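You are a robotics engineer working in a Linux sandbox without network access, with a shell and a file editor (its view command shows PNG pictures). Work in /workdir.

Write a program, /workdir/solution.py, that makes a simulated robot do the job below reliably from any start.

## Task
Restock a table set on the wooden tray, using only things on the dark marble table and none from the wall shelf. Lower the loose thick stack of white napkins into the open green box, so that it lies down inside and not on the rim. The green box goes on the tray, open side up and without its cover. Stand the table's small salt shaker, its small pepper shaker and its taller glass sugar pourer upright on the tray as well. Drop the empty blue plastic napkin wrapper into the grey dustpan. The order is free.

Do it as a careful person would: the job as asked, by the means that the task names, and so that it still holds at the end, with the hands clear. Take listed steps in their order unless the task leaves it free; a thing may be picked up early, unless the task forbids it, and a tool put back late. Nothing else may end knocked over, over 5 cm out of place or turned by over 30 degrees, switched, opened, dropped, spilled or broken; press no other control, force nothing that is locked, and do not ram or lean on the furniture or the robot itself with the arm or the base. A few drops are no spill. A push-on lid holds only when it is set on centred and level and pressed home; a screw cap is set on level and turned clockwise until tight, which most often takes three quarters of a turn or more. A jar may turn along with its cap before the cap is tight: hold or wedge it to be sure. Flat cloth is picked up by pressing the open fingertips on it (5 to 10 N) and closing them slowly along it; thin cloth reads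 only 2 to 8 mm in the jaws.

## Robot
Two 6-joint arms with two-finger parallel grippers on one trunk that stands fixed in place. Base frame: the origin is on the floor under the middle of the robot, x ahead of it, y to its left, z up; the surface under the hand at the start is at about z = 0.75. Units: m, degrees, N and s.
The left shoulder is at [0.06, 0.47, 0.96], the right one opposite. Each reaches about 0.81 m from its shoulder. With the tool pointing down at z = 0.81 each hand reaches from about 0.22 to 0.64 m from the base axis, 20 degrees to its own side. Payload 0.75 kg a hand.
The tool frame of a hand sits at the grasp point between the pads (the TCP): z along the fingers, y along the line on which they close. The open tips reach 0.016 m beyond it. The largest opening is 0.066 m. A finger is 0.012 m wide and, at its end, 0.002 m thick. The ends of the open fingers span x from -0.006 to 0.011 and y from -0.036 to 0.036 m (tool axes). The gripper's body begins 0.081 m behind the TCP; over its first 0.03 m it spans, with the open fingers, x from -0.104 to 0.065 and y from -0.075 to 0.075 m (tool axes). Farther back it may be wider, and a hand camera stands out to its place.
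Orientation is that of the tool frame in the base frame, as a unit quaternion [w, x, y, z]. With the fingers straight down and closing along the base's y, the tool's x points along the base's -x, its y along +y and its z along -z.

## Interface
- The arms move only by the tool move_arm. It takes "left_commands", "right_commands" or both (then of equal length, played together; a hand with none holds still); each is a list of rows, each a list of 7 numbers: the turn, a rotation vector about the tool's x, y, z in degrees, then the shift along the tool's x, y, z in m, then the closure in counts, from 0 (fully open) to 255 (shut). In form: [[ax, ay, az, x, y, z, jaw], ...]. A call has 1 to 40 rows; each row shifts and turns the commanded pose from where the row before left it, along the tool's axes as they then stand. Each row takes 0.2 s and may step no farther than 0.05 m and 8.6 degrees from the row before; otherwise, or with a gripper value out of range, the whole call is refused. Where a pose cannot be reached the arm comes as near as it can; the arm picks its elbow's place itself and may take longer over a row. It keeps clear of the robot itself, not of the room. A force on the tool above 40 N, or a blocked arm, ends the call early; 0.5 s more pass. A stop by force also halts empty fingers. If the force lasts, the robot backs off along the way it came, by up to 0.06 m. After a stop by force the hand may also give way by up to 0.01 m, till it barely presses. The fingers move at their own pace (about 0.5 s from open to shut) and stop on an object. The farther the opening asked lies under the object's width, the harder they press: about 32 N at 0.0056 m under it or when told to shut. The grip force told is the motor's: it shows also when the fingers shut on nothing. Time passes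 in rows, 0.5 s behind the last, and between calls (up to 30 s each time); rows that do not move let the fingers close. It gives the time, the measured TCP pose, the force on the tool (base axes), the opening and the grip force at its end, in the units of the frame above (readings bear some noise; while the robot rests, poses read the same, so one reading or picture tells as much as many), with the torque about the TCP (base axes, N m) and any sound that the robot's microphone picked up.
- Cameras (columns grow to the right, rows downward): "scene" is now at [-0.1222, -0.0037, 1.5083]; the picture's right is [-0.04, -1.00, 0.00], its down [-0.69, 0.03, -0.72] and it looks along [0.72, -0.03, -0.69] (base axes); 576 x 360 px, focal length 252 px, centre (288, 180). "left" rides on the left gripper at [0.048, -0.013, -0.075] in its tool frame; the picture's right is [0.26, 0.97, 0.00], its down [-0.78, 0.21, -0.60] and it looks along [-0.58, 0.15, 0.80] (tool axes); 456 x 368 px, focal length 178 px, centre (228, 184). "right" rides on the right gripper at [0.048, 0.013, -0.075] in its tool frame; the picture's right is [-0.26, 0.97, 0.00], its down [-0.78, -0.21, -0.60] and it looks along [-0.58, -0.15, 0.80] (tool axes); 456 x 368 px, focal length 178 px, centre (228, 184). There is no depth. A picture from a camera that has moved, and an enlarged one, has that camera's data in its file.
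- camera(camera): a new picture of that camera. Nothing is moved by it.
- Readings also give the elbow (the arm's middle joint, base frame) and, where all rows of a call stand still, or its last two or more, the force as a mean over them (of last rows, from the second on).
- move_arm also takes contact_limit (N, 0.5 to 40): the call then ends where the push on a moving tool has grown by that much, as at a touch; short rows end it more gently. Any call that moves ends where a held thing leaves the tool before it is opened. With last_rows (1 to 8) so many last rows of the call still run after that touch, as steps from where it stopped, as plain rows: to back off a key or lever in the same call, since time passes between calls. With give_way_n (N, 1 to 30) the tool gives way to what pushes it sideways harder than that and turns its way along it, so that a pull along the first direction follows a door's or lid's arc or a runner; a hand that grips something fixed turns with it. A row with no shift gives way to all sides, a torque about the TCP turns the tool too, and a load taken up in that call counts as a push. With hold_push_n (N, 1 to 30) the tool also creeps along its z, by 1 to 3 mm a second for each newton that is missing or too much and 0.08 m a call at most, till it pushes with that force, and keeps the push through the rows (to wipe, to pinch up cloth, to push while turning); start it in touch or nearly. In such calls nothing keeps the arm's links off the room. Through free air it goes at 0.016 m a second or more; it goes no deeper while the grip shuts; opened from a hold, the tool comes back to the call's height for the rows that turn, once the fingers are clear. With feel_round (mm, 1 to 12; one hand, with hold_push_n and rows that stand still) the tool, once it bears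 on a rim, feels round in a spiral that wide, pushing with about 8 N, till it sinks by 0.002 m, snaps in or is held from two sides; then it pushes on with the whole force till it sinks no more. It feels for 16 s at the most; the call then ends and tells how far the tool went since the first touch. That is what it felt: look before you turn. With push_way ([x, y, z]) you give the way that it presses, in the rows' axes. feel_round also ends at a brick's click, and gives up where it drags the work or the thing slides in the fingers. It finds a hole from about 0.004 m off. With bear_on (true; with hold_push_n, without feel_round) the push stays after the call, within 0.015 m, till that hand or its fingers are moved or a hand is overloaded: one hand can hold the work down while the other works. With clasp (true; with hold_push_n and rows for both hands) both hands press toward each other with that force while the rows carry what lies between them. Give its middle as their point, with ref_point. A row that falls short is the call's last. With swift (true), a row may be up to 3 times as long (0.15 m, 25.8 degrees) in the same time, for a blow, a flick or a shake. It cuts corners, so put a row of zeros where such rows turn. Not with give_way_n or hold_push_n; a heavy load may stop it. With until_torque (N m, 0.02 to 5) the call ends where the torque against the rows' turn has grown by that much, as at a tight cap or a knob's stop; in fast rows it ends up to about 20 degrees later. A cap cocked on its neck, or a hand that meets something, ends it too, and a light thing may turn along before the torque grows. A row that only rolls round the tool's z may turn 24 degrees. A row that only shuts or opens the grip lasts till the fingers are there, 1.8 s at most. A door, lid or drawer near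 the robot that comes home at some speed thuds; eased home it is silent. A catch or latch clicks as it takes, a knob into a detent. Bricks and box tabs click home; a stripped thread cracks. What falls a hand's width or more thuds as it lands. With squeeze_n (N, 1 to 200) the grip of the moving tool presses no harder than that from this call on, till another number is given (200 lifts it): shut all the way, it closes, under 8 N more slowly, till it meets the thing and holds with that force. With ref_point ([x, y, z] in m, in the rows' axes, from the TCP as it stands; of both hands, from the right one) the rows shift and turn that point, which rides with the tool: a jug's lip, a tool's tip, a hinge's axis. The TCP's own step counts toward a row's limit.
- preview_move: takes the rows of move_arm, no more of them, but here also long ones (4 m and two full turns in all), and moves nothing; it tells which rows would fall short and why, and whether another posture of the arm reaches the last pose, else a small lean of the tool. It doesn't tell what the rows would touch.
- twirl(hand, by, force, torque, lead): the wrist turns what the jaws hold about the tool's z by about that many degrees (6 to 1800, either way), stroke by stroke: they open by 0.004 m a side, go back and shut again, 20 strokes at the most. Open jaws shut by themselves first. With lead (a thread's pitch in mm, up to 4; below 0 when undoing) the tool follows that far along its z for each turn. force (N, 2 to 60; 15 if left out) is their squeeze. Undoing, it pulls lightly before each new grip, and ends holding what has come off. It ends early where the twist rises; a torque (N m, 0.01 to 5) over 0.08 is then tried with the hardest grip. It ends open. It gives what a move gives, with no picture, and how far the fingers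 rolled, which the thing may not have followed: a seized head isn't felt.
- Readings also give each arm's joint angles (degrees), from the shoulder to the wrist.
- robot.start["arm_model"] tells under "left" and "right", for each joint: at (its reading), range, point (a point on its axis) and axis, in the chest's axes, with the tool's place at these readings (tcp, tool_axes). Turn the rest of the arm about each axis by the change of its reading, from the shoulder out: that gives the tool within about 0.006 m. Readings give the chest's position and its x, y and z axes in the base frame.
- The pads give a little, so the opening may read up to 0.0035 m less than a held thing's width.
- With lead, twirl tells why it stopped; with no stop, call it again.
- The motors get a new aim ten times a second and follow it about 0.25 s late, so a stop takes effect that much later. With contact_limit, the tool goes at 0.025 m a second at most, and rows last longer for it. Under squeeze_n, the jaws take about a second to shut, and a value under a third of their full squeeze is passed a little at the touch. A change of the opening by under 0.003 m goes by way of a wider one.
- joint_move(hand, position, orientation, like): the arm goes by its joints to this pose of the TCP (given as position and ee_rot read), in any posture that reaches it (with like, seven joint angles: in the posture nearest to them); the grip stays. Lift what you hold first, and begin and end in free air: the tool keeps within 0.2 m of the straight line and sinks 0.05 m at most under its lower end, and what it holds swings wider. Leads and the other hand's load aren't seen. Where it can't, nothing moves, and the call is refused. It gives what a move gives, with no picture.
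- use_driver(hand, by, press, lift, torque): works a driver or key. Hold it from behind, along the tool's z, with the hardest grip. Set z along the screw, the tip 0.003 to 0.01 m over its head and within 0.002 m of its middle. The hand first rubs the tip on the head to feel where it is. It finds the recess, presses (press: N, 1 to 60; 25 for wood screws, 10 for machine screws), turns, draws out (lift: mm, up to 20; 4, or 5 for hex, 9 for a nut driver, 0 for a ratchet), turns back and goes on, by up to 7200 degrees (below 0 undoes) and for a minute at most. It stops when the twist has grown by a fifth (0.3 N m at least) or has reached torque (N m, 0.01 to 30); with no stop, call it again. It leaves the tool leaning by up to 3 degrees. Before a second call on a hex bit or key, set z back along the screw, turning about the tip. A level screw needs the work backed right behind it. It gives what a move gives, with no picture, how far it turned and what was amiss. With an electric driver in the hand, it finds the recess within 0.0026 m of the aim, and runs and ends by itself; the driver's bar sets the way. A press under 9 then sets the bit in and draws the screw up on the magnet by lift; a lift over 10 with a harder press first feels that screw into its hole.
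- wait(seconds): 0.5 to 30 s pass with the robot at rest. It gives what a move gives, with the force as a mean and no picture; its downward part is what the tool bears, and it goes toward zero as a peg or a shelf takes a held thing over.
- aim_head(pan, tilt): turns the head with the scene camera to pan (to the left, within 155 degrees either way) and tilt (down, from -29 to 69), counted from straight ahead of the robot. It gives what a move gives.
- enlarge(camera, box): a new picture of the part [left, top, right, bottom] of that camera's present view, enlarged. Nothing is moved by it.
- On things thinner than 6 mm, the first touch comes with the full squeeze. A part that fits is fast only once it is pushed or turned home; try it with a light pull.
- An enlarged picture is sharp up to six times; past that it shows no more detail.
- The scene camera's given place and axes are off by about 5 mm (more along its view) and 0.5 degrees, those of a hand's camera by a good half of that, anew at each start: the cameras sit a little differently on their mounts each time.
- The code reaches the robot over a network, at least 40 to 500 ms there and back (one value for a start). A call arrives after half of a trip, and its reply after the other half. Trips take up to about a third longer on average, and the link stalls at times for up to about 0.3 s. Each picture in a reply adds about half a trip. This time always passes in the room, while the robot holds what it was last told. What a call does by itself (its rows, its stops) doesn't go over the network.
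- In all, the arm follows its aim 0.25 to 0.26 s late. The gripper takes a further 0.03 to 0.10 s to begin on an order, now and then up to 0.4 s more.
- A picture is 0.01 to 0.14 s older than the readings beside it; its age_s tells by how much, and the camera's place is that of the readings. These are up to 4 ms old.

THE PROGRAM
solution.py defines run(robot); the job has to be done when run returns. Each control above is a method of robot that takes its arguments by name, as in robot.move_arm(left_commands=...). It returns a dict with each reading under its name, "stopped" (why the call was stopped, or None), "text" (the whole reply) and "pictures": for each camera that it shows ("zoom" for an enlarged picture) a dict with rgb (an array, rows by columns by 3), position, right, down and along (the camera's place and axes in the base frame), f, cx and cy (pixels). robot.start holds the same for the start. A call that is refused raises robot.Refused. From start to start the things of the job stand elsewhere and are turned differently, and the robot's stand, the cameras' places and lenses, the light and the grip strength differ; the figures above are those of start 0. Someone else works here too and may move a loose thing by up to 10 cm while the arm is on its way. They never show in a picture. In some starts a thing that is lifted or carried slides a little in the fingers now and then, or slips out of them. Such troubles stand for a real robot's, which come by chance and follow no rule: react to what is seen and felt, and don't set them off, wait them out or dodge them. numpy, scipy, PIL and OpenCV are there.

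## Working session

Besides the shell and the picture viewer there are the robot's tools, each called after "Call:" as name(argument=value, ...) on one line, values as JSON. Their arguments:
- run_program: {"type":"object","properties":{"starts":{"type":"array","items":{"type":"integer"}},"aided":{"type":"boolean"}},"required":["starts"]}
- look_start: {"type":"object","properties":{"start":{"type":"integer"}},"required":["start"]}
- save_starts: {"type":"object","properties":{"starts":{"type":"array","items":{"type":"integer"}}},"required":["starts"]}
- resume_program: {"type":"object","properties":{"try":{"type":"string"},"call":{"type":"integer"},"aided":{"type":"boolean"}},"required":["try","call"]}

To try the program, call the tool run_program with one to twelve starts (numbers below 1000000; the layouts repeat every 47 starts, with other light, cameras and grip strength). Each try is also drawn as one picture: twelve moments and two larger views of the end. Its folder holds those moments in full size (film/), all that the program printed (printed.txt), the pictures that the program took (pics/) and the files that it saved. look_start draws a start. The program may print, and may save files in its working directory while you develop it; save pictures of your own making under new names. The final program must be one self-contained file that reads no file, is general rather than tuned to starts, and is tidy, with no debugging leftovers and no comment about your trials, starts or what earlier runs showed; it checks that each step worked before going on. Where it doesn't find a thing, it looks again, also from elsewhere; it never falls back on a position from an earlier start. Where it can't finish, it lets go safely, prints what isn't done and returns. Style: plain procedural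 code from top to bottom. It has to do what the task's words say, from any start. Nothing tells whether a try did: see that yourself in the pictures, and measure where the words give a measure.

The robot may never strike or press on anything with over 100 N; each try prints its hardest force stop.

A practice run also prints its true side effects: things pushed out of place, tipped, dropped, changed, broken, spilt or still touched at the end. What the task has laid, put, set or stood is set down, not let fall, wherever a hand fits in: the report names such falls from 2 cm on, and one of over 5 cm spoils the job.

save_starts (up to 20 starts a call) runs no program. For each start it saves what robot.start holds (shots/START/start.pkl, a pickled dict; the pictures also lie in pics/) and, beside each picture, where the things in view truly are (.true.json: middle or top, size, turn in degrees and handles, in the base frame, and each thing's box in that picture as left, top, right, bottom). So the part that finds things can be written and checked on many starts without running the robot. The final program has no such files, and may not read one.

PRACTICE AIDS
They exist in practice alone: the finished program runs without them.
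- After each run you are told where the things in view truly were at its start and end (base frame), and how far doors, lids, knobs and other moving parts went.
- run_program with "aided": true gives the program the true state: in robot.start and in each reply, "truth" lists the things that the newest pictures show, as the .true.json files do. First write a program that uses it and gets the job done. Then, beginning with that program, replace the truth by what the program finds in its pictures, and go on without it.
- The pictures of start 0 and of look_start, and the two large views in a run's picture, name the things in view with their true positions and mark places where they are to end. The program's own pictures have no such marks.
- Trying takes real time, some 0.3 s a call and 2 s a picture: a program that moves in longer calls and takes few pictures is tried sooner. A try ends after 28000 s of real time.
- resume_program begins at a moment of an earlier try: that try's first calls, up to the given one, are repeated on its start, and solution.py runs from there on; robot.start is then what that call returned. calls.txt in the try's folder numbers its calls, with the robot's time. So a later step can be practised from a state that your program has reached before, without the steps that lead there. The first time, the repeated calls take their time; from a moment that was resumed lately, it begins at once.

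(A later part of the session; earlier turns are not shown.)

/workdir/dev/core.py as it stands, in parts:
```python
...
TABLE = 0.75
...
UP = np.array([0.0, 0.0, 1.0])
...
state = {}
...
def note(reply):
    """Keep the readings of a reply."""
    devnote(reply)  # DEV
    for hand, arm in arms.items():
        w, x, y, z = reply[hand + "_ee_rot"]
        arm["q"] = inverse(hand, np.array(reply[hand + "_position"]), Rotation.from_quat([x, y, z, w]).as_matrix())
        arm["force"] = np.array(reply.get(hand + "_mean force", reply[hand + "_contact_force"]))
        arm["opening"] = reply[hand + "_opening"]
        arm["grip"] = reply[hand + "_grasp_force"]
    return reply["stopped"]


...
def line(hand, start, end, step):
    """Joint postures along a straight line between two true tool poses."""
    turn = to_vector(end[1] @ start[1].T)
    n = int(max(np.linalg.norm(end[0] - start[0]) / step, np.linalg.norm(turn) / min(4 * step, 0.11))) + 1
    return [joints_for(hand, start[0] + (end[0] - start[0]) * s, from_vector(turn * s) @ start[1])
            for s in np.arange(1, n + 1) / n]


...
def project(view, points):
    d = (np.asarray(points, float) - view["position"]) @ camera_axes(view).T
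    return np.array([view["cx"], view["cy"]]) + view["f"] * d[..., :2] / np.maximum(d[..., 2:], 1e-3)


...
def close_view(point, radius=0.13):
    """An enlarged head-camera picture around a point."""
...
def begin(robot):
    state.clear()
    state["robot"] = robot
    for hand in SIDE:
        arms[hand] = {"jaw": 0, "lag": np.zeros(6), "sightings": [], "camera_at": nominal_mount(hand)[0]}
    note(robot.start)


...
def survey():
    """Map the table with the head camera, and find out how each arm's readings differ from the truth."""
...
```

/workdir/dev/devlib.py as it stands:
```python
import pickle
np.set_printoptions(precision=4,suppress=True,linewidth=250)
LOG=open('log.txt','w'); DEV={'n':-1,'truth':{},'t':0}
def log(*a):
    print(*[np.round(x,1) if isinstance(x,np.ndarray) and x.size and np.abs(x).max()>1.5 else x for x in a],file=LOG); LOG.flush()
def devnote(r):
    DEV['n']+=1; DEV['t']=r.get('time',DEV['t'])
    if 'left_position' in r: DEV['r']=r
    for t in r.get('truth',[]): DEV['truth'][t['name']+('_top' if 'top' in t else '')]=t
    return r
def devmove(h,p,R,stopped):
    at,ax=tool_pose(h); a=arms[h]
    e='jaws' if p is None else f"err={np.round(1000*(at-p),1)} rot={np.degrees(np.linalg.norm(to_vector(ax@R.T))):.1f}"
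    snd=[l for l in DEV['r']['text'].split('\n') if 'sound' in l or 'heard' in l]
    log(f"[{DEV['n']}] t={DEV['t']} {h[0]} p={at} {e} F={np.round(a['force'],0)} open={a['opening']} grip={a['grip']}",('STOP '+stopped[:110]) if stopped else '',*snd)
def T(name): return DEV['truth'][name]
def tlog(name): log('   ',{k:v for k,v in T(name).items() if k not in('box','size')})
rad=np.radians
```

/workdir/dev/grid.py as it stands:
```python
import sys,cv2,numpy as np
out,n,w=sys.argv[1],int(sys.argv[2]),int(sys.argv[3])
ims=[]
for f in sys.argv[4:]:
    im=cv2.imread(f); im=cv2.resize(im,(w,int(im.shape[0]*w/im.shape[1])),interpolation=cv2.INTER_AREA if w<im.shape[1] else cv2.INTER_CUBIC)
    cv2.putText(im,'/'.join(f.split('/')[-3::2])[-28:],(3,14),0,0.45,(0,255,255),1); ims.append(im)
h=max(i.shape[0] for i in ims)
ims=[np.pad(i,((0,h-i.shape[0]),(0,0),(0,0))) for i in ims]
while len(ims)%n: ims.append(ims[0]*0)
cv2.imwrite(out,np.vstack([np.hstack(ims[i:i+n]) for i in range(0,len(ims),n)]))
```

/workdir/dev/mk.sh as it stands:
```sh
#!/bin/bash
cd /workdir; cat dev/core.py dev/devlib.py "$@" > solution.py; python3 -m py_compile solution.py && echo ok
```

```bash
cd /workdir; cat > dev/tab2.py <<'E'
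import json,glob
for s in range(30):
    d={}
    for f in glob.glob(f'shots/{s}/pics/*.true.json'):
        for t in json.load(open(f))['things']: d[t['name']+('T' if 'top' in t else '')]=t
    def f(n,yaw=False):
        t=d.get(n)
        if not t: return '    --     '+('    ' if yaw else '')
        c=t.get('centre',t.get('top')); return f"{c[0]*1000:4.0f},{c[1]*1000:4.0f}"+(f"/{t['yaw']:4.0f}" if yaw else '')
    print(f"{s:2d}",'stk',f('napkin stack'),'box',f('spare napkin box',1),'tray',f('trayT',1),'S',f('salt shaker'),'P',f('pepper shaker'),'G',f('sugar pourer'),'W',f('napkin wrapper'),'D',f('dustpanT',1))
E
python3 dev/tab2.py
```

```text
 0 stk  420, 230 box  347, -19/ -45 tray  618,-134/  90 S  397,-159 P  290,-282 G  457,-476 W  583, 471 D  650, 240/   0
 1 stk  420, 230 box  305,  80/ 111 tray  628, -83/ -99 S  327,-101 P  387,-238 G  466,-389 W  583, 471 D  680, 265/   0
 2 stk  370, 230 box  328,  -5/  75 tray  567,-103/  93 S  360,-243 P  281,-133 G  320,-332 W  533, 471 D  600, 240/   0
 3 stk  320, 230 box  264,  37/   6 tray  510, -90/ -90 S  287, -87 P  292,-194 G  207,-329 W  483, 471 D  550, 240/   0
 4 stk  420, 230 box  319,  69/ 117 tray  612,-156/  94 S  273,-155 P  331,-260 G  369,-347 W  583, 471 D  650, 240/   0
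 5 stk  370, 280 box  344,  45/ 104 tray  560, -91/  89 S  346,-127 P  237,-110 G  317,-329 W  533, 521 D  639, 307/  -1
 6 stk  320, 230 box  249,  17/ -90 tray  547,-142/  86 S  302,-149 P  225,-347 G  365,-461 W  483, 471 D  550, 240/   0
 7 stk  370, 230 box  296,  44/  88 tray  560, -90/ -90 S  306,-110 P  311,-193 G  444,-406 W  533, 471 D  600, 240/   0
 8 stk  420, 230 box  355,  96/  15 tray  610, -90/ -90 S  376, -74 P  332,-179 G  327,-374 W  583, 471 D  650, 240/   0
 9 stk  420, 230 box  328,  48/ 122 tray  610, -90/ -90 S  361,-134 P  310,-214 G  397,-409 W  583, 471 D  650, 240/   0
10 stk  420, 230 box  341,  89/  61 tray  617,-141/  84 S  331, -39 P  285,-291 G  373,-299 W  583, 471 D  650, 240/   0
11 stk  420, 230 box  352,  18/  54 tray  632,-106/ 100 S  280,-117 P  367,-169 G  326,-279 W  583, 471 D  650, 240/   0
12 stk  320, 230 box  255, 103/ 176 tray  510, -90/ -90 S  300, -94 P  364,-346 G  263,-399 W  483, 471 D  550, 240/   0
13 stk  420, 230 box  338,  81/ -35 tray  582, -96/ -88 S  287, -98 P  381,-242 G  413,-444 W  583, 471 D  650, 240/   0
14 stk  370, 230 box  275,  -6/ -72 tray  600,-163/ -91 S  377,-143 P  243,-297 G  326,-387 W  533, 471 D  600, 240/   0
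15 stk  420, 230 box  311,   1/  83 tray  610, -90/ -90 S  363,-133 P  379,-323 G  460,-430 W  583, 471 D  609, 244/-174
16 stk  320, 230 box  248, -20/ -88 tray  506, -53/   5 S  229,-182 P  221,-268 G  215,-357 W  483, 471 D  550, 240/   0
17 stk  320, 280 box  282, 133/ 126 tray  510, -40/ -90 S  273,  -4 P  275,-184 G  373,-361 W  483, 521 D  585, 287/   1
18 stk  420, 230 box  322, -87/ -10 tray  638,-133/ -98 S  345,-220 P  403,-290 G  326,-333 W  583, 471 D  650, 240/   0
19 stk  420, 230 box  370, -20/ -27 tray  636, -95/  88 S  285,-168 P  444,-370 G  360,-374 W  583, 471 D  632, 256/  -3
20 stk  420, 230 box  348, -16/  70 tray  610, -90/ -90 S  293,-182 P  438,-141 G  302,-317 W  583, 471 D  650, 240/   0
21 stk  370, 280 box  272, 153/  86 tray  560, -40/ -90 S  266, -59 P  244,-270 G  286,-365 W  533, 521 D  589, 287/ 177
22 stk  370, 230 box  267,  87/  77 tray  560, -90/ -90 S  249,-191 P  322,-227 G  301,-309 W  533, 471 D  600, 240/   0
23 stk  370, 230 box  295,  92/ -98 tray  576,-102/  90 S  279, -94 P  236,-196 G  361,-421 W  533, 471 D  600, 240/   0
24 stk  370, 230 box  306, 104/ -94 tray  536, -96/ -94 S  320,  -9 P  335,-261 G  339,-375 W  533, 471 D  600, 240/   0
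25 stk  320, 230 box  252,  54/ 104 tray  532,-109/  85 S  245, -88 P  214,-201 G  415,-423 W  483, 471 D  508, 254/-177
26 stk  370, 230 box  274,  97/  71 tray  544, -86/ -95 S  298,-110 P  336,-241 G  438,-341 W  533, 471 D  600, 240/   0
27 stk  420, 230 box  339,  97/  -1 tray  643, -93/  94 S  298, -94 P  314,-265 G  428,-298 W  583, 471 D  650, 240/   0
28 stk  370, 230 box  263,  39/ -93 tray  560, -90/ -90 S  373, -83 P  321,-236 G  406,-437 W  533, 471 D  623, 258/  -2
29 stk  320, 230 box  251,  32/-167 tray  510, -90/ -90 S  306,-214 P  229,-265 G  274,-404 W  483, 471 D  550, 240/   0
```

```bash
cd /workdir; python3 dev/grid.py dev/g.png 3 576 runs/007_start21/pics/0{09,10,11,06,07,08}_zoom.png
```

```text
(no output)
```

View /workdir/dev/g.png

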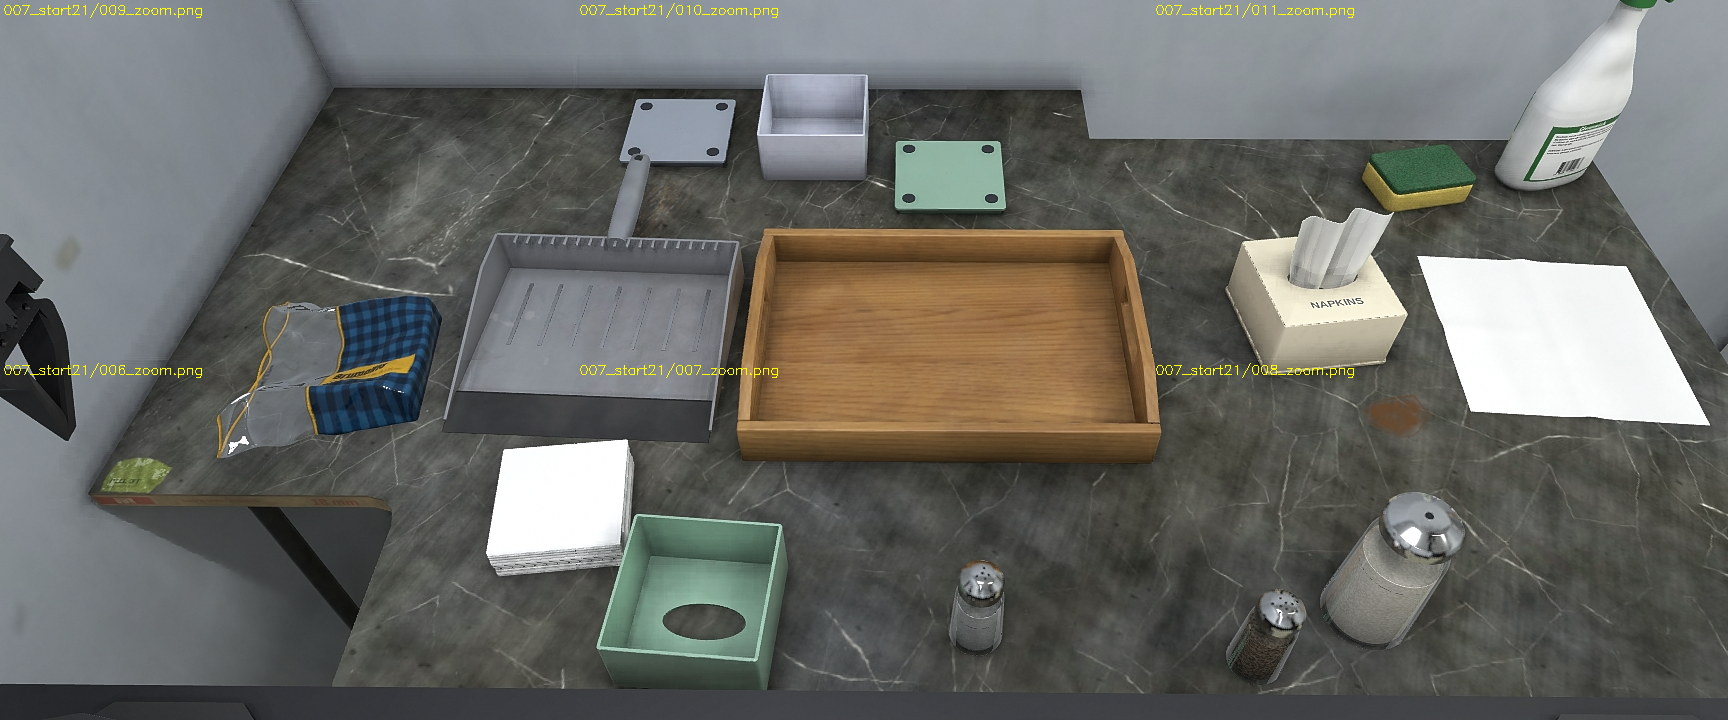

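```bash
cd /workdir; cat > dev/exp7.py <<'E'
def run(robot):
    begin(robot); survey()
    z={}
    for n in('sugar pourer','salt shaker','pepper shaker'):
        if n in DEV['truth']: z[n]=close_view(np.array(T(n)['centre']),.08)
    pickle.dump(dict(view=state['view'],wide=state['wide'],truth=DEV['truth'],colour=state['table colour'],zoom=z),open('survey.pkl','wb'))
E
dev/mk.sh dev/exp7.py
```

```text
ok
```

Call:
run_program(starts=[0,1,2,3,4,5,6,7,8,9], aided=true)

```text
start 0: the program ran to its end; ended at 12 s after 13 calls; force stops 0; side effects: none; picture: runs/011_start0/film.png
truly, at the start (base frame, m): napkin stack middle [0.42, 0.23, 0.767]; spare napkin box top [0.347, -0.019, 0.753], turned -45.0 degrees; spare napkin box middle [0.347, -0.019, 0.78], turned -45.0 degrees; tray top [0.618, -0.134, 0.759], turned 90.0 degrees; salt shaker middle [0.397, -0.159, 0.794], turned -64.0 degrees; pepper shaker middle [0.29, -0.282, 0.794], turned 42.0 degrees; sugar pourer middle [0.457, -0.476, 0.817], turned 107.0 degrees; napkin wrapper middle [0.583, 0.471, 0.763]; dustpan top [0.65, 0.24, 0.755], turned 0.0 degrees; dustpan middle [0.612, 0.24, 0.782], turned 0.0 degrees
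truly, at the end (base frame, m): napkin stack middle [0.42, 0.23, 0.767]; spare napkin box top [0.347, -0.019, 0.753], turned -45.0 degrees; spare napkin box middle [0.347, -0.019, 0.78], turned -45.0 degrees; tray top [0.618, -0.134, 0.759], turned 90.0 degrees; salt shaker middle [0.397, -0.159, 0.794], turned -64.0 degrees; pepper shaker middle [0.29, -0.282, 0.794], turned 42.0 degrees; sugar pourer middle [0.457, -0.476, 0.817], turned 107.0 degrees; napkin wrapper middle [0.583, 0.471, 0.763]; dustpan top [0.65, 0.24, 0.755], turned 0.0 degrees

start 1: the program ran to its end; ended at 10 s after 13 calls; force stops 0; side effects: none; picture: runs/011_start1/film.png
truly, at the start (base frame, m): napkin stack middle [0.42, 0.23, 0.767]; spare napkin box top [0.305, 0.08, 0.753], turned 111.0 degrees; spare napkin box middle [0.305, 0.08, 0.78], turned 111.0 degrees; tray top [0.628, -0.083, 0.759], turned -99.0 degrees; salt shaker middle [0.327, -0.101, 0.794], turned -36.0 degrees; pepper shaker middle [0.387, -0.238, 0.794], turned -163.0 degrees; sugar pourer middle [0.466, -0.389, 0.817], turned -18.0 degrees; napkin wrapper middle [0.583, 0.471, 0.763]; dustpan top [0.68, 0.265, 0.755], turned 0.0 degrees
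truly, at the end (base frame, m): napkin stack middle [0.42, 0.23, 0.767]; spare napkin box top [0.305, 0.08, 0.753], turned 111.0 degrees; spare napkin box middle [0.305, 0.08, 0.78], turned 111.0 degrees; tray top [0.628, -0.083, 0.759], turned -99.0 degrees; salt shaker middle [0.327, -0.101, 0.794], turned -36.0 degrees; pepper shaker middle [0.387, -0.238, 0.794], turned -163.0 degrees; sugar pourer middle [0.466, -0.389, 0.817], turned -18.0 degrees; napkin wrapper middle [0.583, 0.471, 0.763]; dustpan top [0.68, 0.265, 0.755], turned 0.0 degrees

start 2: the program ran to its end; ended at 9 s after 13 calls; force stops 0; side effects: none; picture: runs/011_start2/film.png
truly, at the start (base frame, m): napkin stack middle [0.37, 0.23, 0.767]; spare napkin box top [0.328, -0.005, 0.753], turned 75.0 degrees; spare napkin box middle [0.328, -0.005, 0.78], turned 75.0 degrees; tray top [0.567, -0.103, 0.759], turned 93.0 degrees; salt shaker middle [0.36, -0.243, 0.794], turned 46.0 degrees; pepper shaker middle [0.281, -0.133, 0.794], turned -23.0 degrees; sugar pourer middle [0.32, -0.332, 0.817], turned 99.0 degrees; napkin wrapper middle [0.533, 0.471, 0.763]; dustpan top [0.6, 0.24, 0.755], turned 0.0 degrees; wooden tray middle [0.567, -0.103, 0.781], turned 93.0 degrees
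truly, at the end (base frame, m): napkin stack middle [0.37, 0.23, 0.767]; spare napkin box top [0.328, -0.005, 0.753], turned 75.0 degrees; spare napkin box middle [0.328, -0.005, 0.78], turned 75.0 degrees; tray top [0.567, -0.103, 0.759], turned 93.0 degrees; salt shaker middle [0.36, -0.243, 0.794], turned 46.0 degrees; pepper shaker middle [0.281, -0.133, 0.794], turned -23.0 degrees; sugar pourer middle [0.32, -0.332, 0.817], turned 99.0 degrees; napkin wrapper middle [0.533, 0.471, 0.763]; dustpan top [0.6, 0.24, 0.755], turned 0.0 degrees; standing paper napkin middle [0.599, -0.44, 0.84], its own corners [[0.598, -0.408, 0.79], [0.603, -0.472, 0.79], [0.605, -0.482, 0.888], [0.592, -0.398, 0.888]], 8% lying open

start 3: the program ran to its end; ended at 11 s after 13 calls; force stops 0; side effects: none; picture: runs/011_start3/film.png
truly, at the start (base frame, m): napkin stack middle [0.32, 0.23, 0.767]; spare napkin box top [0.264, 0.037, 0.753], turned 6.0 degrees; spare napkin box middle [0.264, 0.037, 0.78], turned 6.0 degrees; tray top [0.51, -0.09, 0.759], turned -90.0 degrees; salt shaker middle [0.287, -0.087, 0.794], turned -157.0 degrees; pepper shaker middle [0.292, -0.194, 0.794], turned -121.0 degrees; sugar pourer middle [0.207, -0.329, 0.817], turned 84.0 degrees; napkin wrapper middle [0.483, 0.471, 0.763]; dustpan top [0.55, 0.24, 0.755], turned 0.0 degrees; standing paper napkin middle [0.549, -0.44, 0.84], its own corners [[0.548, -0.408, 0.79], [0.553, -0.472, 0.79], [0.555, -0.482, 0.888], [0.542, -0.398, 0.888]], 8% lying open; full napkin box middle [0.55, -0.44, 0.785], turned -82.0 degrees; full napkin box base middle [0.55, -0.44, 0.757], turned -82.0 degrees; open paper napkin middle [0.54, -0.68, 0.751], its own corners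 [[0.443, -0.568, 0.75], [0.428, -0.777, 0.75], [0.637, -0.792, 0.75], [0.652, -0.583, 0.75]], 100% lying open
truly, at the end (base frame, m): napkin stack middle [0.32, 0.23, 0.767]; spare napkin box top [0.264, 0.037, 0.753], turned 6.0 degrees; spare napkin box middle [0.264, 0.037, 0.78], turned 6.0 degrees; tray top [0.51, -0.09, 0.759], turned -90.0 degrees; salt shaker middle [0.287, -0.087, 0.794], turned -157.0 degrees; pepper shaker middle [0.292, -0.194, 0.794], turned -121.0 degrees; sugar pourer middle [0.207, -0.329, 0.817], turned 84.0 degrees; napkin wrapper middle [0.483, 0.471, 0.763]; dustpan top [0.55, 0.24, 0.755], turned 0.0 degrees; standing paper napkin middle [0.549, -0.44, 0.84], its own corners [[0.548, -0.408, 0.79], [0.553, -0.472, 0.79], [0.555, -0.482, 0.888], [0.542, -0.398, 0.888]], 8% lying open; full napkin box middle [0.55, -0.44, 0.785], turned -82.0 degrees

start 4: the program ran to its end; ended at 11 s after 13 calls; force stops 0; side effects: none; picture: runs/011_start4/film.png
truly, at the start (base frame, m): napkin stack middle [0.42, 0.23, 0.767]; spare napkin box top [0.319, 0.069, 0.753], turned 117.0 degrees; spare napkin box middle [0.319, 0.069, 0.78], turned 117.0 degrees; tray top [0.612, -0.156, 0.759], turned 94.0 degrees; salt shaker middle [0.273, -0.155, 0.794], turned 58.0 degrees; pepper shaker middle [0.331, -0.26, 0.794], turned 9.0 degrees; sugar pourer middle [0.369, -0.347, 0.817], turned -110.0 degrees; napkin wrapper middle [0.583, 0.471, 0.763]; dustpan top [0.65, 0.24, 0.755], turned 0.0 degrees; dustpan middle [0.612, 0.24, 0.782], turned 0.0 degrees
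truly, at the end (base frame, m): napkin stack middle [0.42, 0.23, 0.767]; spare napkin box top [0.319, 0.069, 0.753], turned 117.0 degrees; spare napkin box middle [0.319, 0.069, 0.78], turned 117.0 degrees; tray top [0.612, -0.156, 0.759], turned 94.0 degrees; salt shaker middle [0.273, -0.155, 0.794], turned 58.0 degrees; pepper shaker middle [0.331, -0.26, 0.794], turned 9.0 degrees; sugar pourer middle [0.369, -0.347, 0.817], turned -110.0 degrees; napkin wrapper middle [0.583, 0.471, 0.763]; dustpan top [0.65, 0.24, 0.755], turned 0.0 degrees

start 5: the program ran to its end; ended at 13 s after 13 calls; force stops 0; side effects: none; picture: runs/011_start5/film.png
truly, at the start (base frame, m): napkin stack middle [0.37, 0.28, 0.767]; spare napkin box top [0.344, 0.045, 0.753], turned 104.0 degrees; spare napkin box middle [0.344, 0.045, 0.78], turned 104.0 degrees; tray top [0.56, -0.091, 0.759], turned 89.0 degrees; salt shaker middle [0.346, -0.127, 0.794], turned -37.0 degrees; pepper shaker middle [0.237, -0.11, 0.794], turned 165.0 degrees; sugar pourer middle [0.317, -0.329, 0.817], turned 70.0 degrees; napkin wrapper middle [0.533, 0.521, 0.763]; dustpan top [0.639, 0.307, 0.755], turned -1.0 degrees; dustpan middle [0.601, 0.308, 0.782], turned -1.0 degrees; wooden tray middle [0.56, -0.091, 0.781], turned 89.0 degrees
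truly, at the end (base frame, m): napkin stack middle [0.37, 0.28, 0.767]; spare napkin box top [0.344, 0.045, 0.753], turned 104.0 degrees; spare napkin box middle [0.344, 0.045, 0.78], turned 104.0 degrees; tray top [0.56, -0.091, 0.759], turned 89.0 degrees; salt shaker middle [0.346, -0.127, 0.794], turned -37.0 degrees; pepper shaker middle [0.237, -0.11, 0.794], turned 165.0 degrees; sugar pourer middle [0.317, -0.329, 0.817], turned 70.0 degrees; napkin wrapper middle [0.533, 0.521, 0.763]; dustpan top [0.639, 0.307, 0.755], turned -1.0 degrees

start 6: the program ran to its end; ended at 10 s after 13 calls; force stops 0; side effects: none; picture: runs/011_start6/film.png
truly, at the start (base frame, m): napkin stack middle [0.32, 0.23, 0.767]; spare napkin box top [0.249, 0.017, 0.753], turned -90.0 degrees; spare napkin box middle [0.249, 0.017, 0.78], turned -90.0 degrees; tray top [0.547, -0.142, 0.759], turned 86.0 degrees; salt shaker middle [0.302, -0.149, 0.794], turned 154.0 degrees; pepper shaker middle [0.225, -0.347, 0.794], turned 56.0 degrees; sugar pourer middle [0.365, -0.461, 0.817], turned 162.0 degrees; napkin wrapper middle [0.483, 0.471, 0.763]; dustpan top [0.55, 0.24, 0.755], turned 0.0 degrees; wooden tray middle [0.547, -0.142, 0.781], turned 86.0 degrees; dustpan middle [0.512, 0.24, 0.782], turned 0.0 degrees; standing paper napkin middle [0.549, -0.44, 0.84], its own corners [[0.548, -0.408, 0.79], [0.553, -0.472, 0.79], [0.555, -0.482, 0.888], [0.542, -0.398, 0.888]], 8% lying open; full napkin box middle [0.55, -0.44, 0.785], turned -82.0 degrees
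truly, at the end (base frame, m): napkin stack middle [0.32, 0.23, 0.767]; spare napkin box top [0.249, 0.017, 0.753], turned -90.0 degrees; spare napkin box middle [0.249, 0.017, 0.78], turned -90.0 degrees; tray top [0.547, -0.142, 0.759], turned 86.0 degrees; salt shaker middle [0.302, -0.149, 0.794], turned 154.0 degrees; pepper shaker middle [0.225, -0.347, 0.794], turned 56.0 degrees; sugar pourer middle [0.365, -0.461, 0.817], turned 162.0 degrees; napkin wrapper middle [0.483, 0.471, 0.763]; dustpan top [0.55, 0.24, 0.755], turned 0.0 degrees; standing paper napkin middle [0.549, -0.44, 0.84], its own corners [[0.548, -0.408, 0.79], [0.553, -0.472, 0.79], [0.555, -0.482, 0.888], [0.542, -0.398, 0.888]], 8% lying open; full napkin box middle [0.55, -0.44, 0.785], turned -82.0 degrees

start 7: the program ran to its end; ended at 8 s after 13 calls; force stops 0; side effects: none; picture: runs/011_start7/film.png
truly, at the start (base frame, m): napkin stack middle [0.37, 0.23, 0.767]; spare napkin box top [0.296, 0.044, 0.753], turned 88.0 degrees; spare napkin box middle [0.296, 0.044, 0.78], turned 88.0 degrees; tray top [0.56, -0.09, 0.759], turned -90.0 degrees; salt shaker middle [0.306, -0.11, 0.794], turned -172.0 degrees; pepper shaker middle [0.311, -0.193, 0.794], turned 174.0 degrees; sugar pourer middle [0.444, -0.406, 0.817], turned -15.0 degrees; napkin wrapper middle [0.533, 0.471, 0.763]; dustpan top [0.6, 0.24, 0.755], turned 0.0 degrees; dustpan middle [0.562, 0.24, 0.782], turned 0.0 degrees; wooden tray middle [0.56, -0.09, 0.781], turned -90.0 degrees
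truly, at the end (base frame, m): napkin stack middle [0.37, 0.23, 0.767]; spare napkin box top [0.296, 0.044, 0.753], turned 88.0 degrees; spare napkin box middle [0.296, 0.044, 0.78], turned 88.0 degrees; tray top [0.56, -0.09, 0.759], turned -90.0 degrees; salt shaker middle [0.306, -0.11, 0.794], turned -172.0 degrees; pepper shaker middle [0.311, -0.193, 0.794], turned 174.0 degrees; sugar pourer middle [0.444, -0.406, 0.817], turned -15.0 degrees; napkin wrapper middle [0.533, 0.471, 0.763]; dustpan top [0.6, 0.24, 0.755], turned 0.0 degrees; standing paper napkin middle [0.599, -0.44, 0.84], its own corners [[0.598, -0.408, 0.79], [0.603, -0.472, 0.79], [0.605, -0.482, 0.888], [0.592, -0.398, 0.888]], 8% lying open

start 8: the program ran to its end; ended at 12 s after 13 calls; force stops 0; side effects: none; picture: runs/011_start8/film.png
truly, at the start (base frame, m): napkin stack middle [0.42, 0.23, 0.767]; spare napkin box top [0.355, 0.096, 0.753], turned 15.0 degrees; spare napkin box middle [0.355, 0.096, 0.78], turned 15.0 degrees; tray top [0.61, -0.09, 0.759], turned -90.0 degrees; salt shaker middle [0.376, -0.074, 0.794], turned -80.0 degrees; pepper shaker middle [0.332, -0.179, 0.794], turned 154.0 degrees; sugar pourer middle [0.327, -0.374, 0.817], turned 147.0 degrees; napkin wrapper middle [0.583, 0.471, 0.763]; dustpan top [0.65, 0.24, 0.755], turned 0.0 degrees; wooden tray middle [0.61, -0.09, 0.781], turned -90.0 degrees
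truly, at the end (base frame, m): napkin stack middle [0.42, 0.23, 0.767]; spare napkin box top [0.355, 0.096, 0.753], turned 15.0 degrees; spare napkin box middle [0.355, 0.096, 0.78], turned 15.0 degrees; tray top [0.61, -0.09, 0.759], turned -90.0 degrees; salt shaker middle [0.376, -0.074, 0.794], turned -80.0 degrees; pepper shaker middle [0.332, -0.179, 0.794], turned 154.0 degrees; sugar pourer middle [0.327, -0.374, 0.817], turned 147.0 degrees; napkin wrapper middle [0.583, 0.471, 0.763]; dustpan top [0.65, 0.24, 0.755], turned 0.0 degrees

start 9: the program ran to its end; ended at 14 s after 13 calls; force stops 0; side effects: none; picture: runs/011_start9/film.png
truly, at the start (base frame, m): napkin stack middle [0.42, 0.23, 0.767]; spare napkin box top [0.328, 0.048, 0.753], turned 122.0 degrees; spare napkin box middle [0.328, 0.048, 0.78], turned 122.0 degrees; tray top [0.61, -0.09, 0.759], turned -90.0 degrees; salt shaker middle [0.361, -0.134, 0.794], turned -19.0 degrees; pepper shaker middle [0.31, -0.214, 0.794], turned 40.0 degrees; sugar pourer middle [0.397, -0.409, 0.817], turned 13.0 degrees; napkin wrapper middle [0.583, 0.471, 0.763]; dustpan top [0.65, 0.24, 0.755], turned 0.0 degrees; wooden tray middle [0.61, -0.09, 0.781], turned -90.0 degrees; standing paper napkin middle [0.649, -0.44, 0.84], its own corners [[0.648, -0.408, 0.79], [0.653, -0.472, 0.79], [0.655, -0.482, 0.888], [0.642, -0.398, 0.888]], 8% lying open; full napkin box middle [0.65, -0.44, 0.785], turned -82.0 degrees; dustpan middle [0.612, 0.24, 0.782], turned 0.0 degrees
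truly, at the end (base frame, m): napkin stack middle [0.42, 0.23, 0.767]; spare napkin box top [0.328, 0.048, 0.753], turned 122.0 degrees; spare napkin box middle [0.328, 0.048, 0.78], turned 122.0 degrees; tray top [0.61, -0.09, 0.759], turned -90.0 degrees; salt shaker middle [0.361, -0.134, 0.794], turned -19.0 degrees; pepper shaker middle [0.31, -0.214, 0.794], turned 40.0 degrees; sugar pourer middle [0.397, -0.409, 0.817], turned 13.0 degrees; napkin wrapper middle [0.583, 0.471, 0.763]; dustpan top [0.65, 0.24, 0.755], turned 0.0 degrees
```

```bash
cd /workdir
python3 - <<'E'
import pickle,cv2,numpy as np
ims=[]
for s in (0,2,4,8):
    d=pickle.load(open(f'runs/011_start{s}/survey.pkl','rb'))
    for n in ('sugar pourer','salt shaker','pepper shaker'):
        v=d['zoom'][n]; ims.append(v['rgb'][:,108:468,::-1])
cv2.imwrite('dev/g.png',np.vstack([np.hstack(ims[i::3]) for i in range(3)]))
E
```

```text
(no output)
```

View /workdir/dev/g.png

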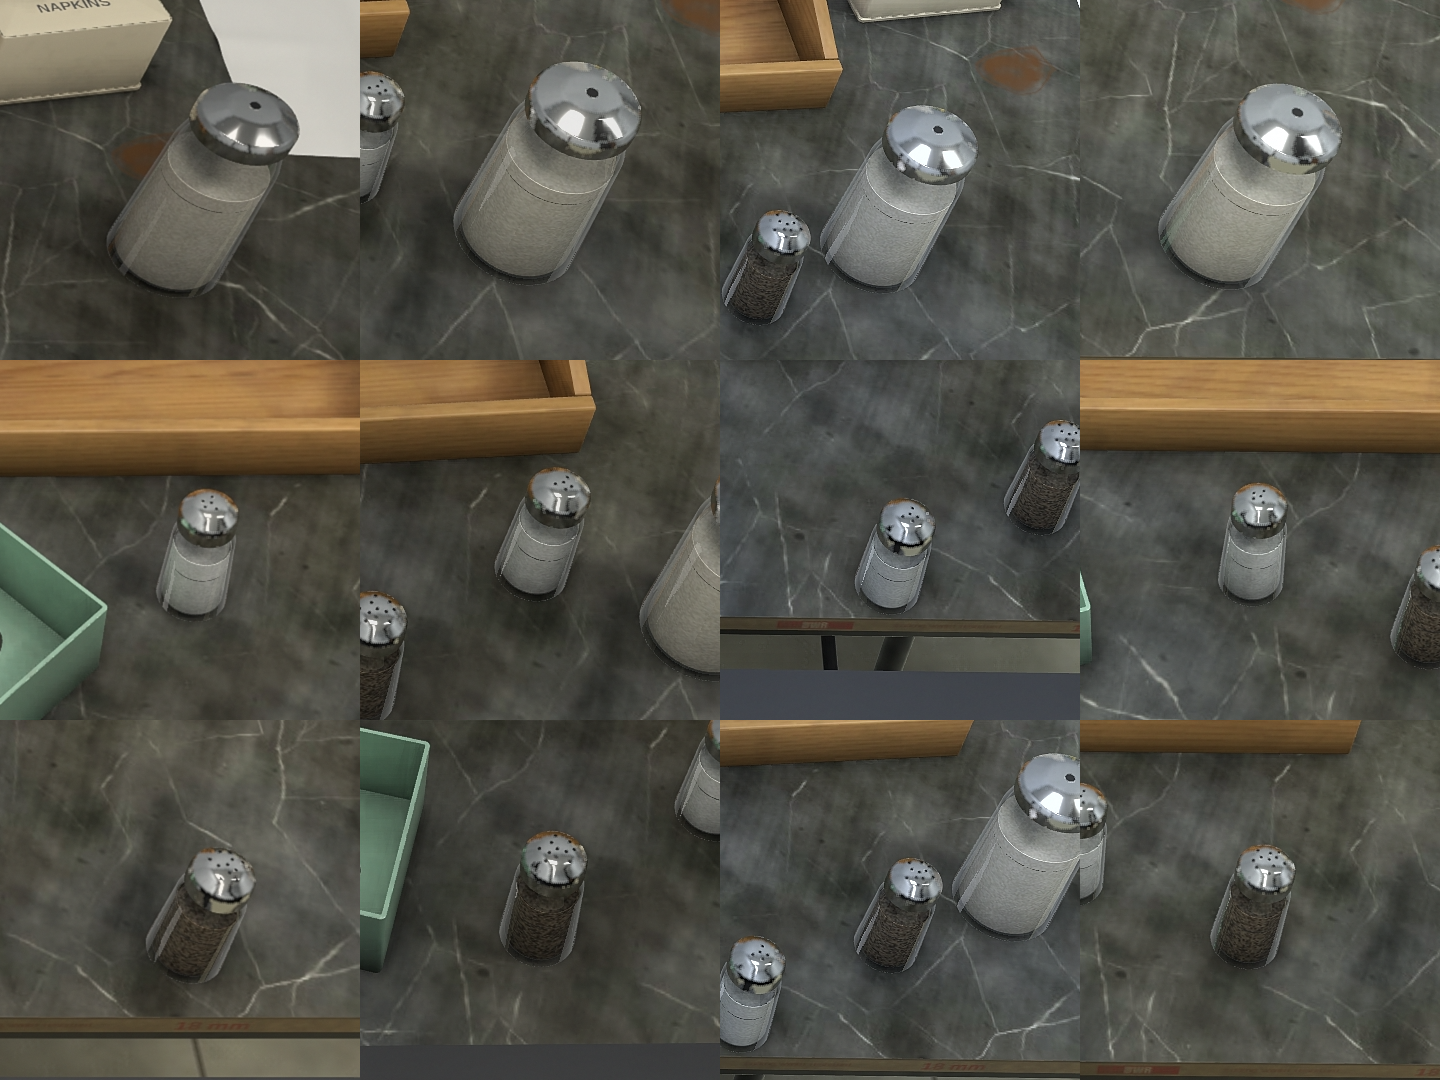

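```bash
cd /workdir; cat > dev/t_prof.py <<'E'
import sys,pickle; sys.path.insert(0,'dev')
from core import *
out=[]
for s,n in ((2,'sugar pourer'),(8,'sugar pourer'),(0,'salt shaker'),(8,'pepper shaker')):
    d=pickle.load(open(f'runs/011_start{s}/survey.pkl','rb')); v=d['zoom'][n]; c=np.array(d['truth'][n]['centre'])
    a=c-v['position']; a[2]=0; a/=np.linalg.norm(a); side=np.cross(a,UP)
    k=5
    zz,uu=np.meshgrid(np.arange(190*k,-50*k,-1)/k/1000,np.arange(-45*k,45*k)/k/1000,indexing='ij')
    P=c*[1,1,0]+UP*(TABLE+zz[...,None])+side*uu[...,None]
    px=(project(v,P)-.5).astype('f4'); im=cv2.remap(v['rgb'],px[...,0],px[...,1],cv2.INTER_CUBIC)[...,::-1].copy()
    for z in range(-40,190,10):
        cv2.line(im,(0,(190-z)*k),(20,(190-z)*k),(0,255,255)); cv2.putText(im,str(z),(22,(190-z)*k+4),0,.4,(0,255,255))
    for u in range(-40,41,10): 
        for z in range(-40,190,10): cv2.circle(im,((u+45)*k,(190-z)*k),1,(0,0,255),-1)
    out.append(im); e=c-v['position']; print(n,np.degrees(np.arctan2(-e[2],np.hypot(e[0],e[1]))))
cv2.imwrite('dev/g.png',np.hstack(out))
E
python3 dev/t_prof.py
```

```text
sugar pourer 50.75370276740938
sugar pourer 49.22246571222972
salt shaker 52.135600857613966
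pepper shaker 55.043768198676965
```

View /workdir/dev/g.png

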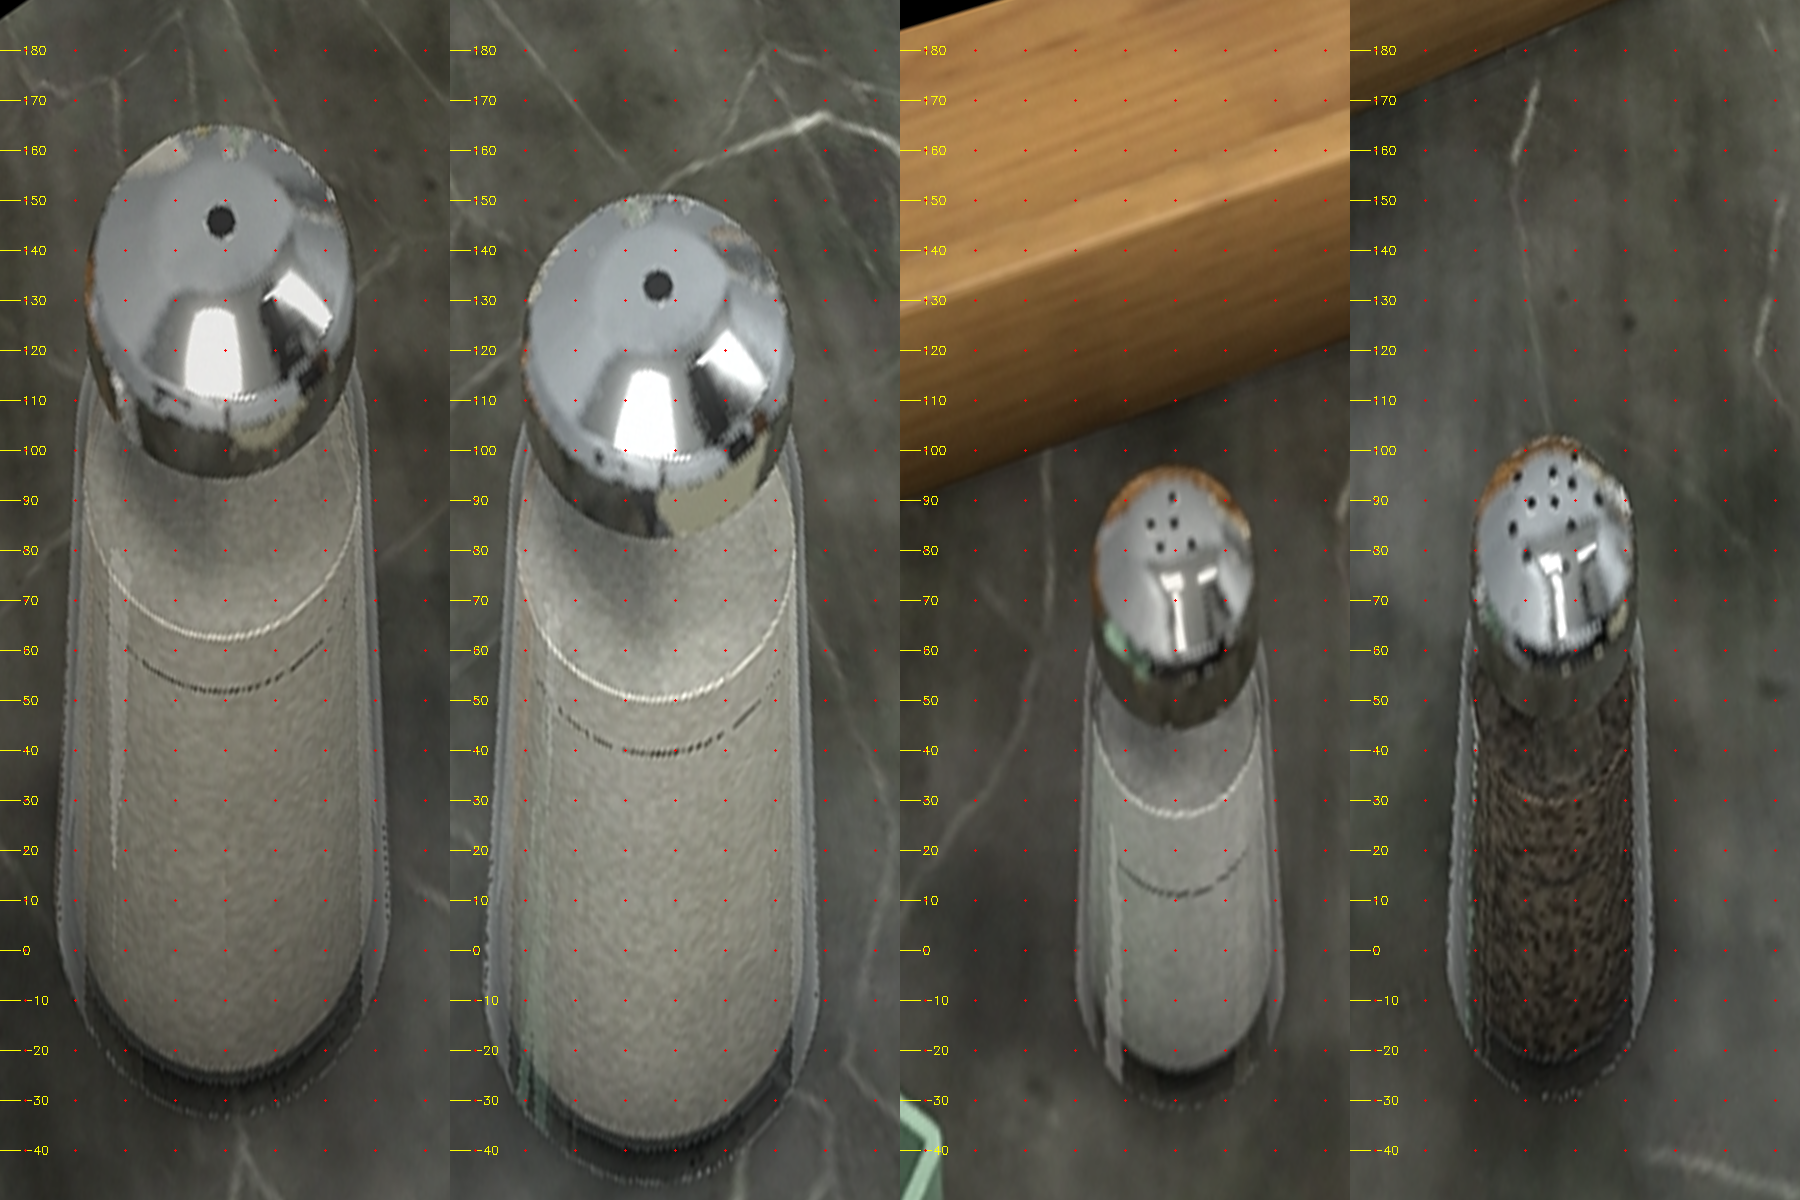

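```bash
cd /workdir
cat > dev/t_col.py <<'E'
import sys,pickle; sys.path.insert(0,'dev')
from core import *
np.set_printoptions(precision=2,suppress=True,linewidth=200)
ims=[]
for s in range(10):
    d=pickle.load(open(f'runs/011_start{s}/survey.pkl','rb')); v=d['view']; t=d['truth']
    def col(p):
        u=project(v,p).astype(int); return np.median(v['rgb'][u[1]-5:u[1]+6,u[0]-5:u[0]+6].reshape(-1,3),0)/d['colour']
    b=t['spare napkin box']; 
    print(s,d['colour'].round(),'stk',col(np.array(t['napkin stack']['centre'])+[0,0,.017]),'box',col(np.array(b['centre'])+[.03,.04,0]),'tray',col(t['tray_top']['top']),'pan',col(np.array(t['dustpan_top']['top'])+[0.04,.01,0]),'wr',col(np.array(t['napkin wrapper']['centre'])+[0.03,-.04,.02]),'S',col(np.array(t['salt shaker']['centre'])-[0,0,.04]),'P',col(np.array(t['pepper shaker']['centre'])-[0,0,.04]),v['rgb'].shape,round(v['f']))
    if s in(0,3,5,6):
        c=project(v,[[x,y,TABLE] for x in (0.15, 0.88) for y in (-0.6, 0.68)]); a=np.maximum(c.min(0),0).astype(int); b=c.max(0).astype(int)
        ims.append(cv2.resize(v['rgb'][a[1]:b[1],a[0]:b[0],::-1],(950,420),interpolation=cv2.INTER_AREA))
cv2.imwrite('dev/g.png',np.vstack([np.hstack(ims[:2]),np.hstack(ims[2:])]))
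E
python3 dev/t_col.py
```

```text
0 [78. 78. 69.] stk [3.02 3.02 3.29] box [1.29 1.7  1.56] tray [2.1  1.56 1.04] pan [1.77 1.78 1.95] wr [0.4  0.71 1.1 ] S [1.44 1.49 1.55] P [0.78 0.72 0.68] (1439, 2303, 3) 1009
1 [75. 75. 69.] stk [3.12 3.1  3.37] box [1.13 1.51 1.38] tray [2.   1.46 0.98] pan [1.73 1.76 1.96] wr [0.41 0.74 1.15] S [1.39 1.39 1.5 ] P [0.73 0.66 0.62] (1524, 2439, 3) 992
2 [71. 71. 64.] stk [3.18 3.17 3.48] box [1.15 1.47 1.38] tray [2.11 1.56 1.02] pan [1.79 1.78 1.97] wr [0.37 0.67 1.07] S [1.34 1.33 1.41] P [0.55 0.48 0.44] (1439, 2303, 3) 1006
3 [81. 88. 85.] stk [3.14 2.91 3.02] box [1.13 1.42 1.36] tray [2.06 1.52 1.02] pan [1.75 1.74 1.95] wr [0.39 0.69 1.09] S [1.39 1.41 1.51] P [0.62 0.57 0.53] (1440, 2304, 3) 980
4 [77. 80. 77.] stk [3.11 3.1  3.31] box [1.07 1.39 1.27] tray [2.09 1.55 1.04] pan [1.74 1.75 1.95] wr [0.38 0.67 1.08] S [1.49 1.5  1.58] P [0.71 0.65 0.61] (1620, 2592, 3) 974
5 [78. 77. 69.] stk [3.09 3.08 3.41] box [0.99 1.29 1.18] tray [2.08 1.53 1.02] pan [1.72 1.72 1.91] wr [0.4  0.69 1.06] S [1.49 1.5  1.59] P [0.58 0.51 0.47] (1296, 2073, 3) 1003
6 [78. 75. 68.] stk [3.14 3.13 3.41] box [0.97 1.23 1.17] tray [2.   1.47 0.99] pan [1.66 1.67 1.86] wr [0.38 0.68 1.05] S [1.42 1.48 1.55] P [0.58 0.53 0.49] (1234, 1974, 3) 1004
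7 [72. 68. 59.] stk [3.22 3.22 3.52] box [1.21 1.54 1.47] tray [2.05 1.52 0.99] pan [1.71 1.73 1.95] wr [0.36 0.66 1.04] S [1.37 1.39 1.48] P [0.64 0.56 0.52] (1620, 2592, 3) 1020
8 [82. 84. 77.] stk [3.06 3.04 3.32] box [1.21 1.53 1.43] tray [2.1  1.57 1.04] pan [1.75 1.76 1.94] wr [0.39 0.69 1.07] S [1.3  1.3  1.38] P [0.62 0.56 0.51] (1524, 2439, 3) 997
9 [82. 84. 77.] stk [3.02 2.99 3.24] box [1.05 1.38 1.26] tray [2.16 1.62 1.07] pan [1.81 1.81 2.02] wr [0.39 0.7  1.08] S [1.35 1.37 1.44] P [0.67 0.62 0.55] (1364, 2183, 3) 1024
```

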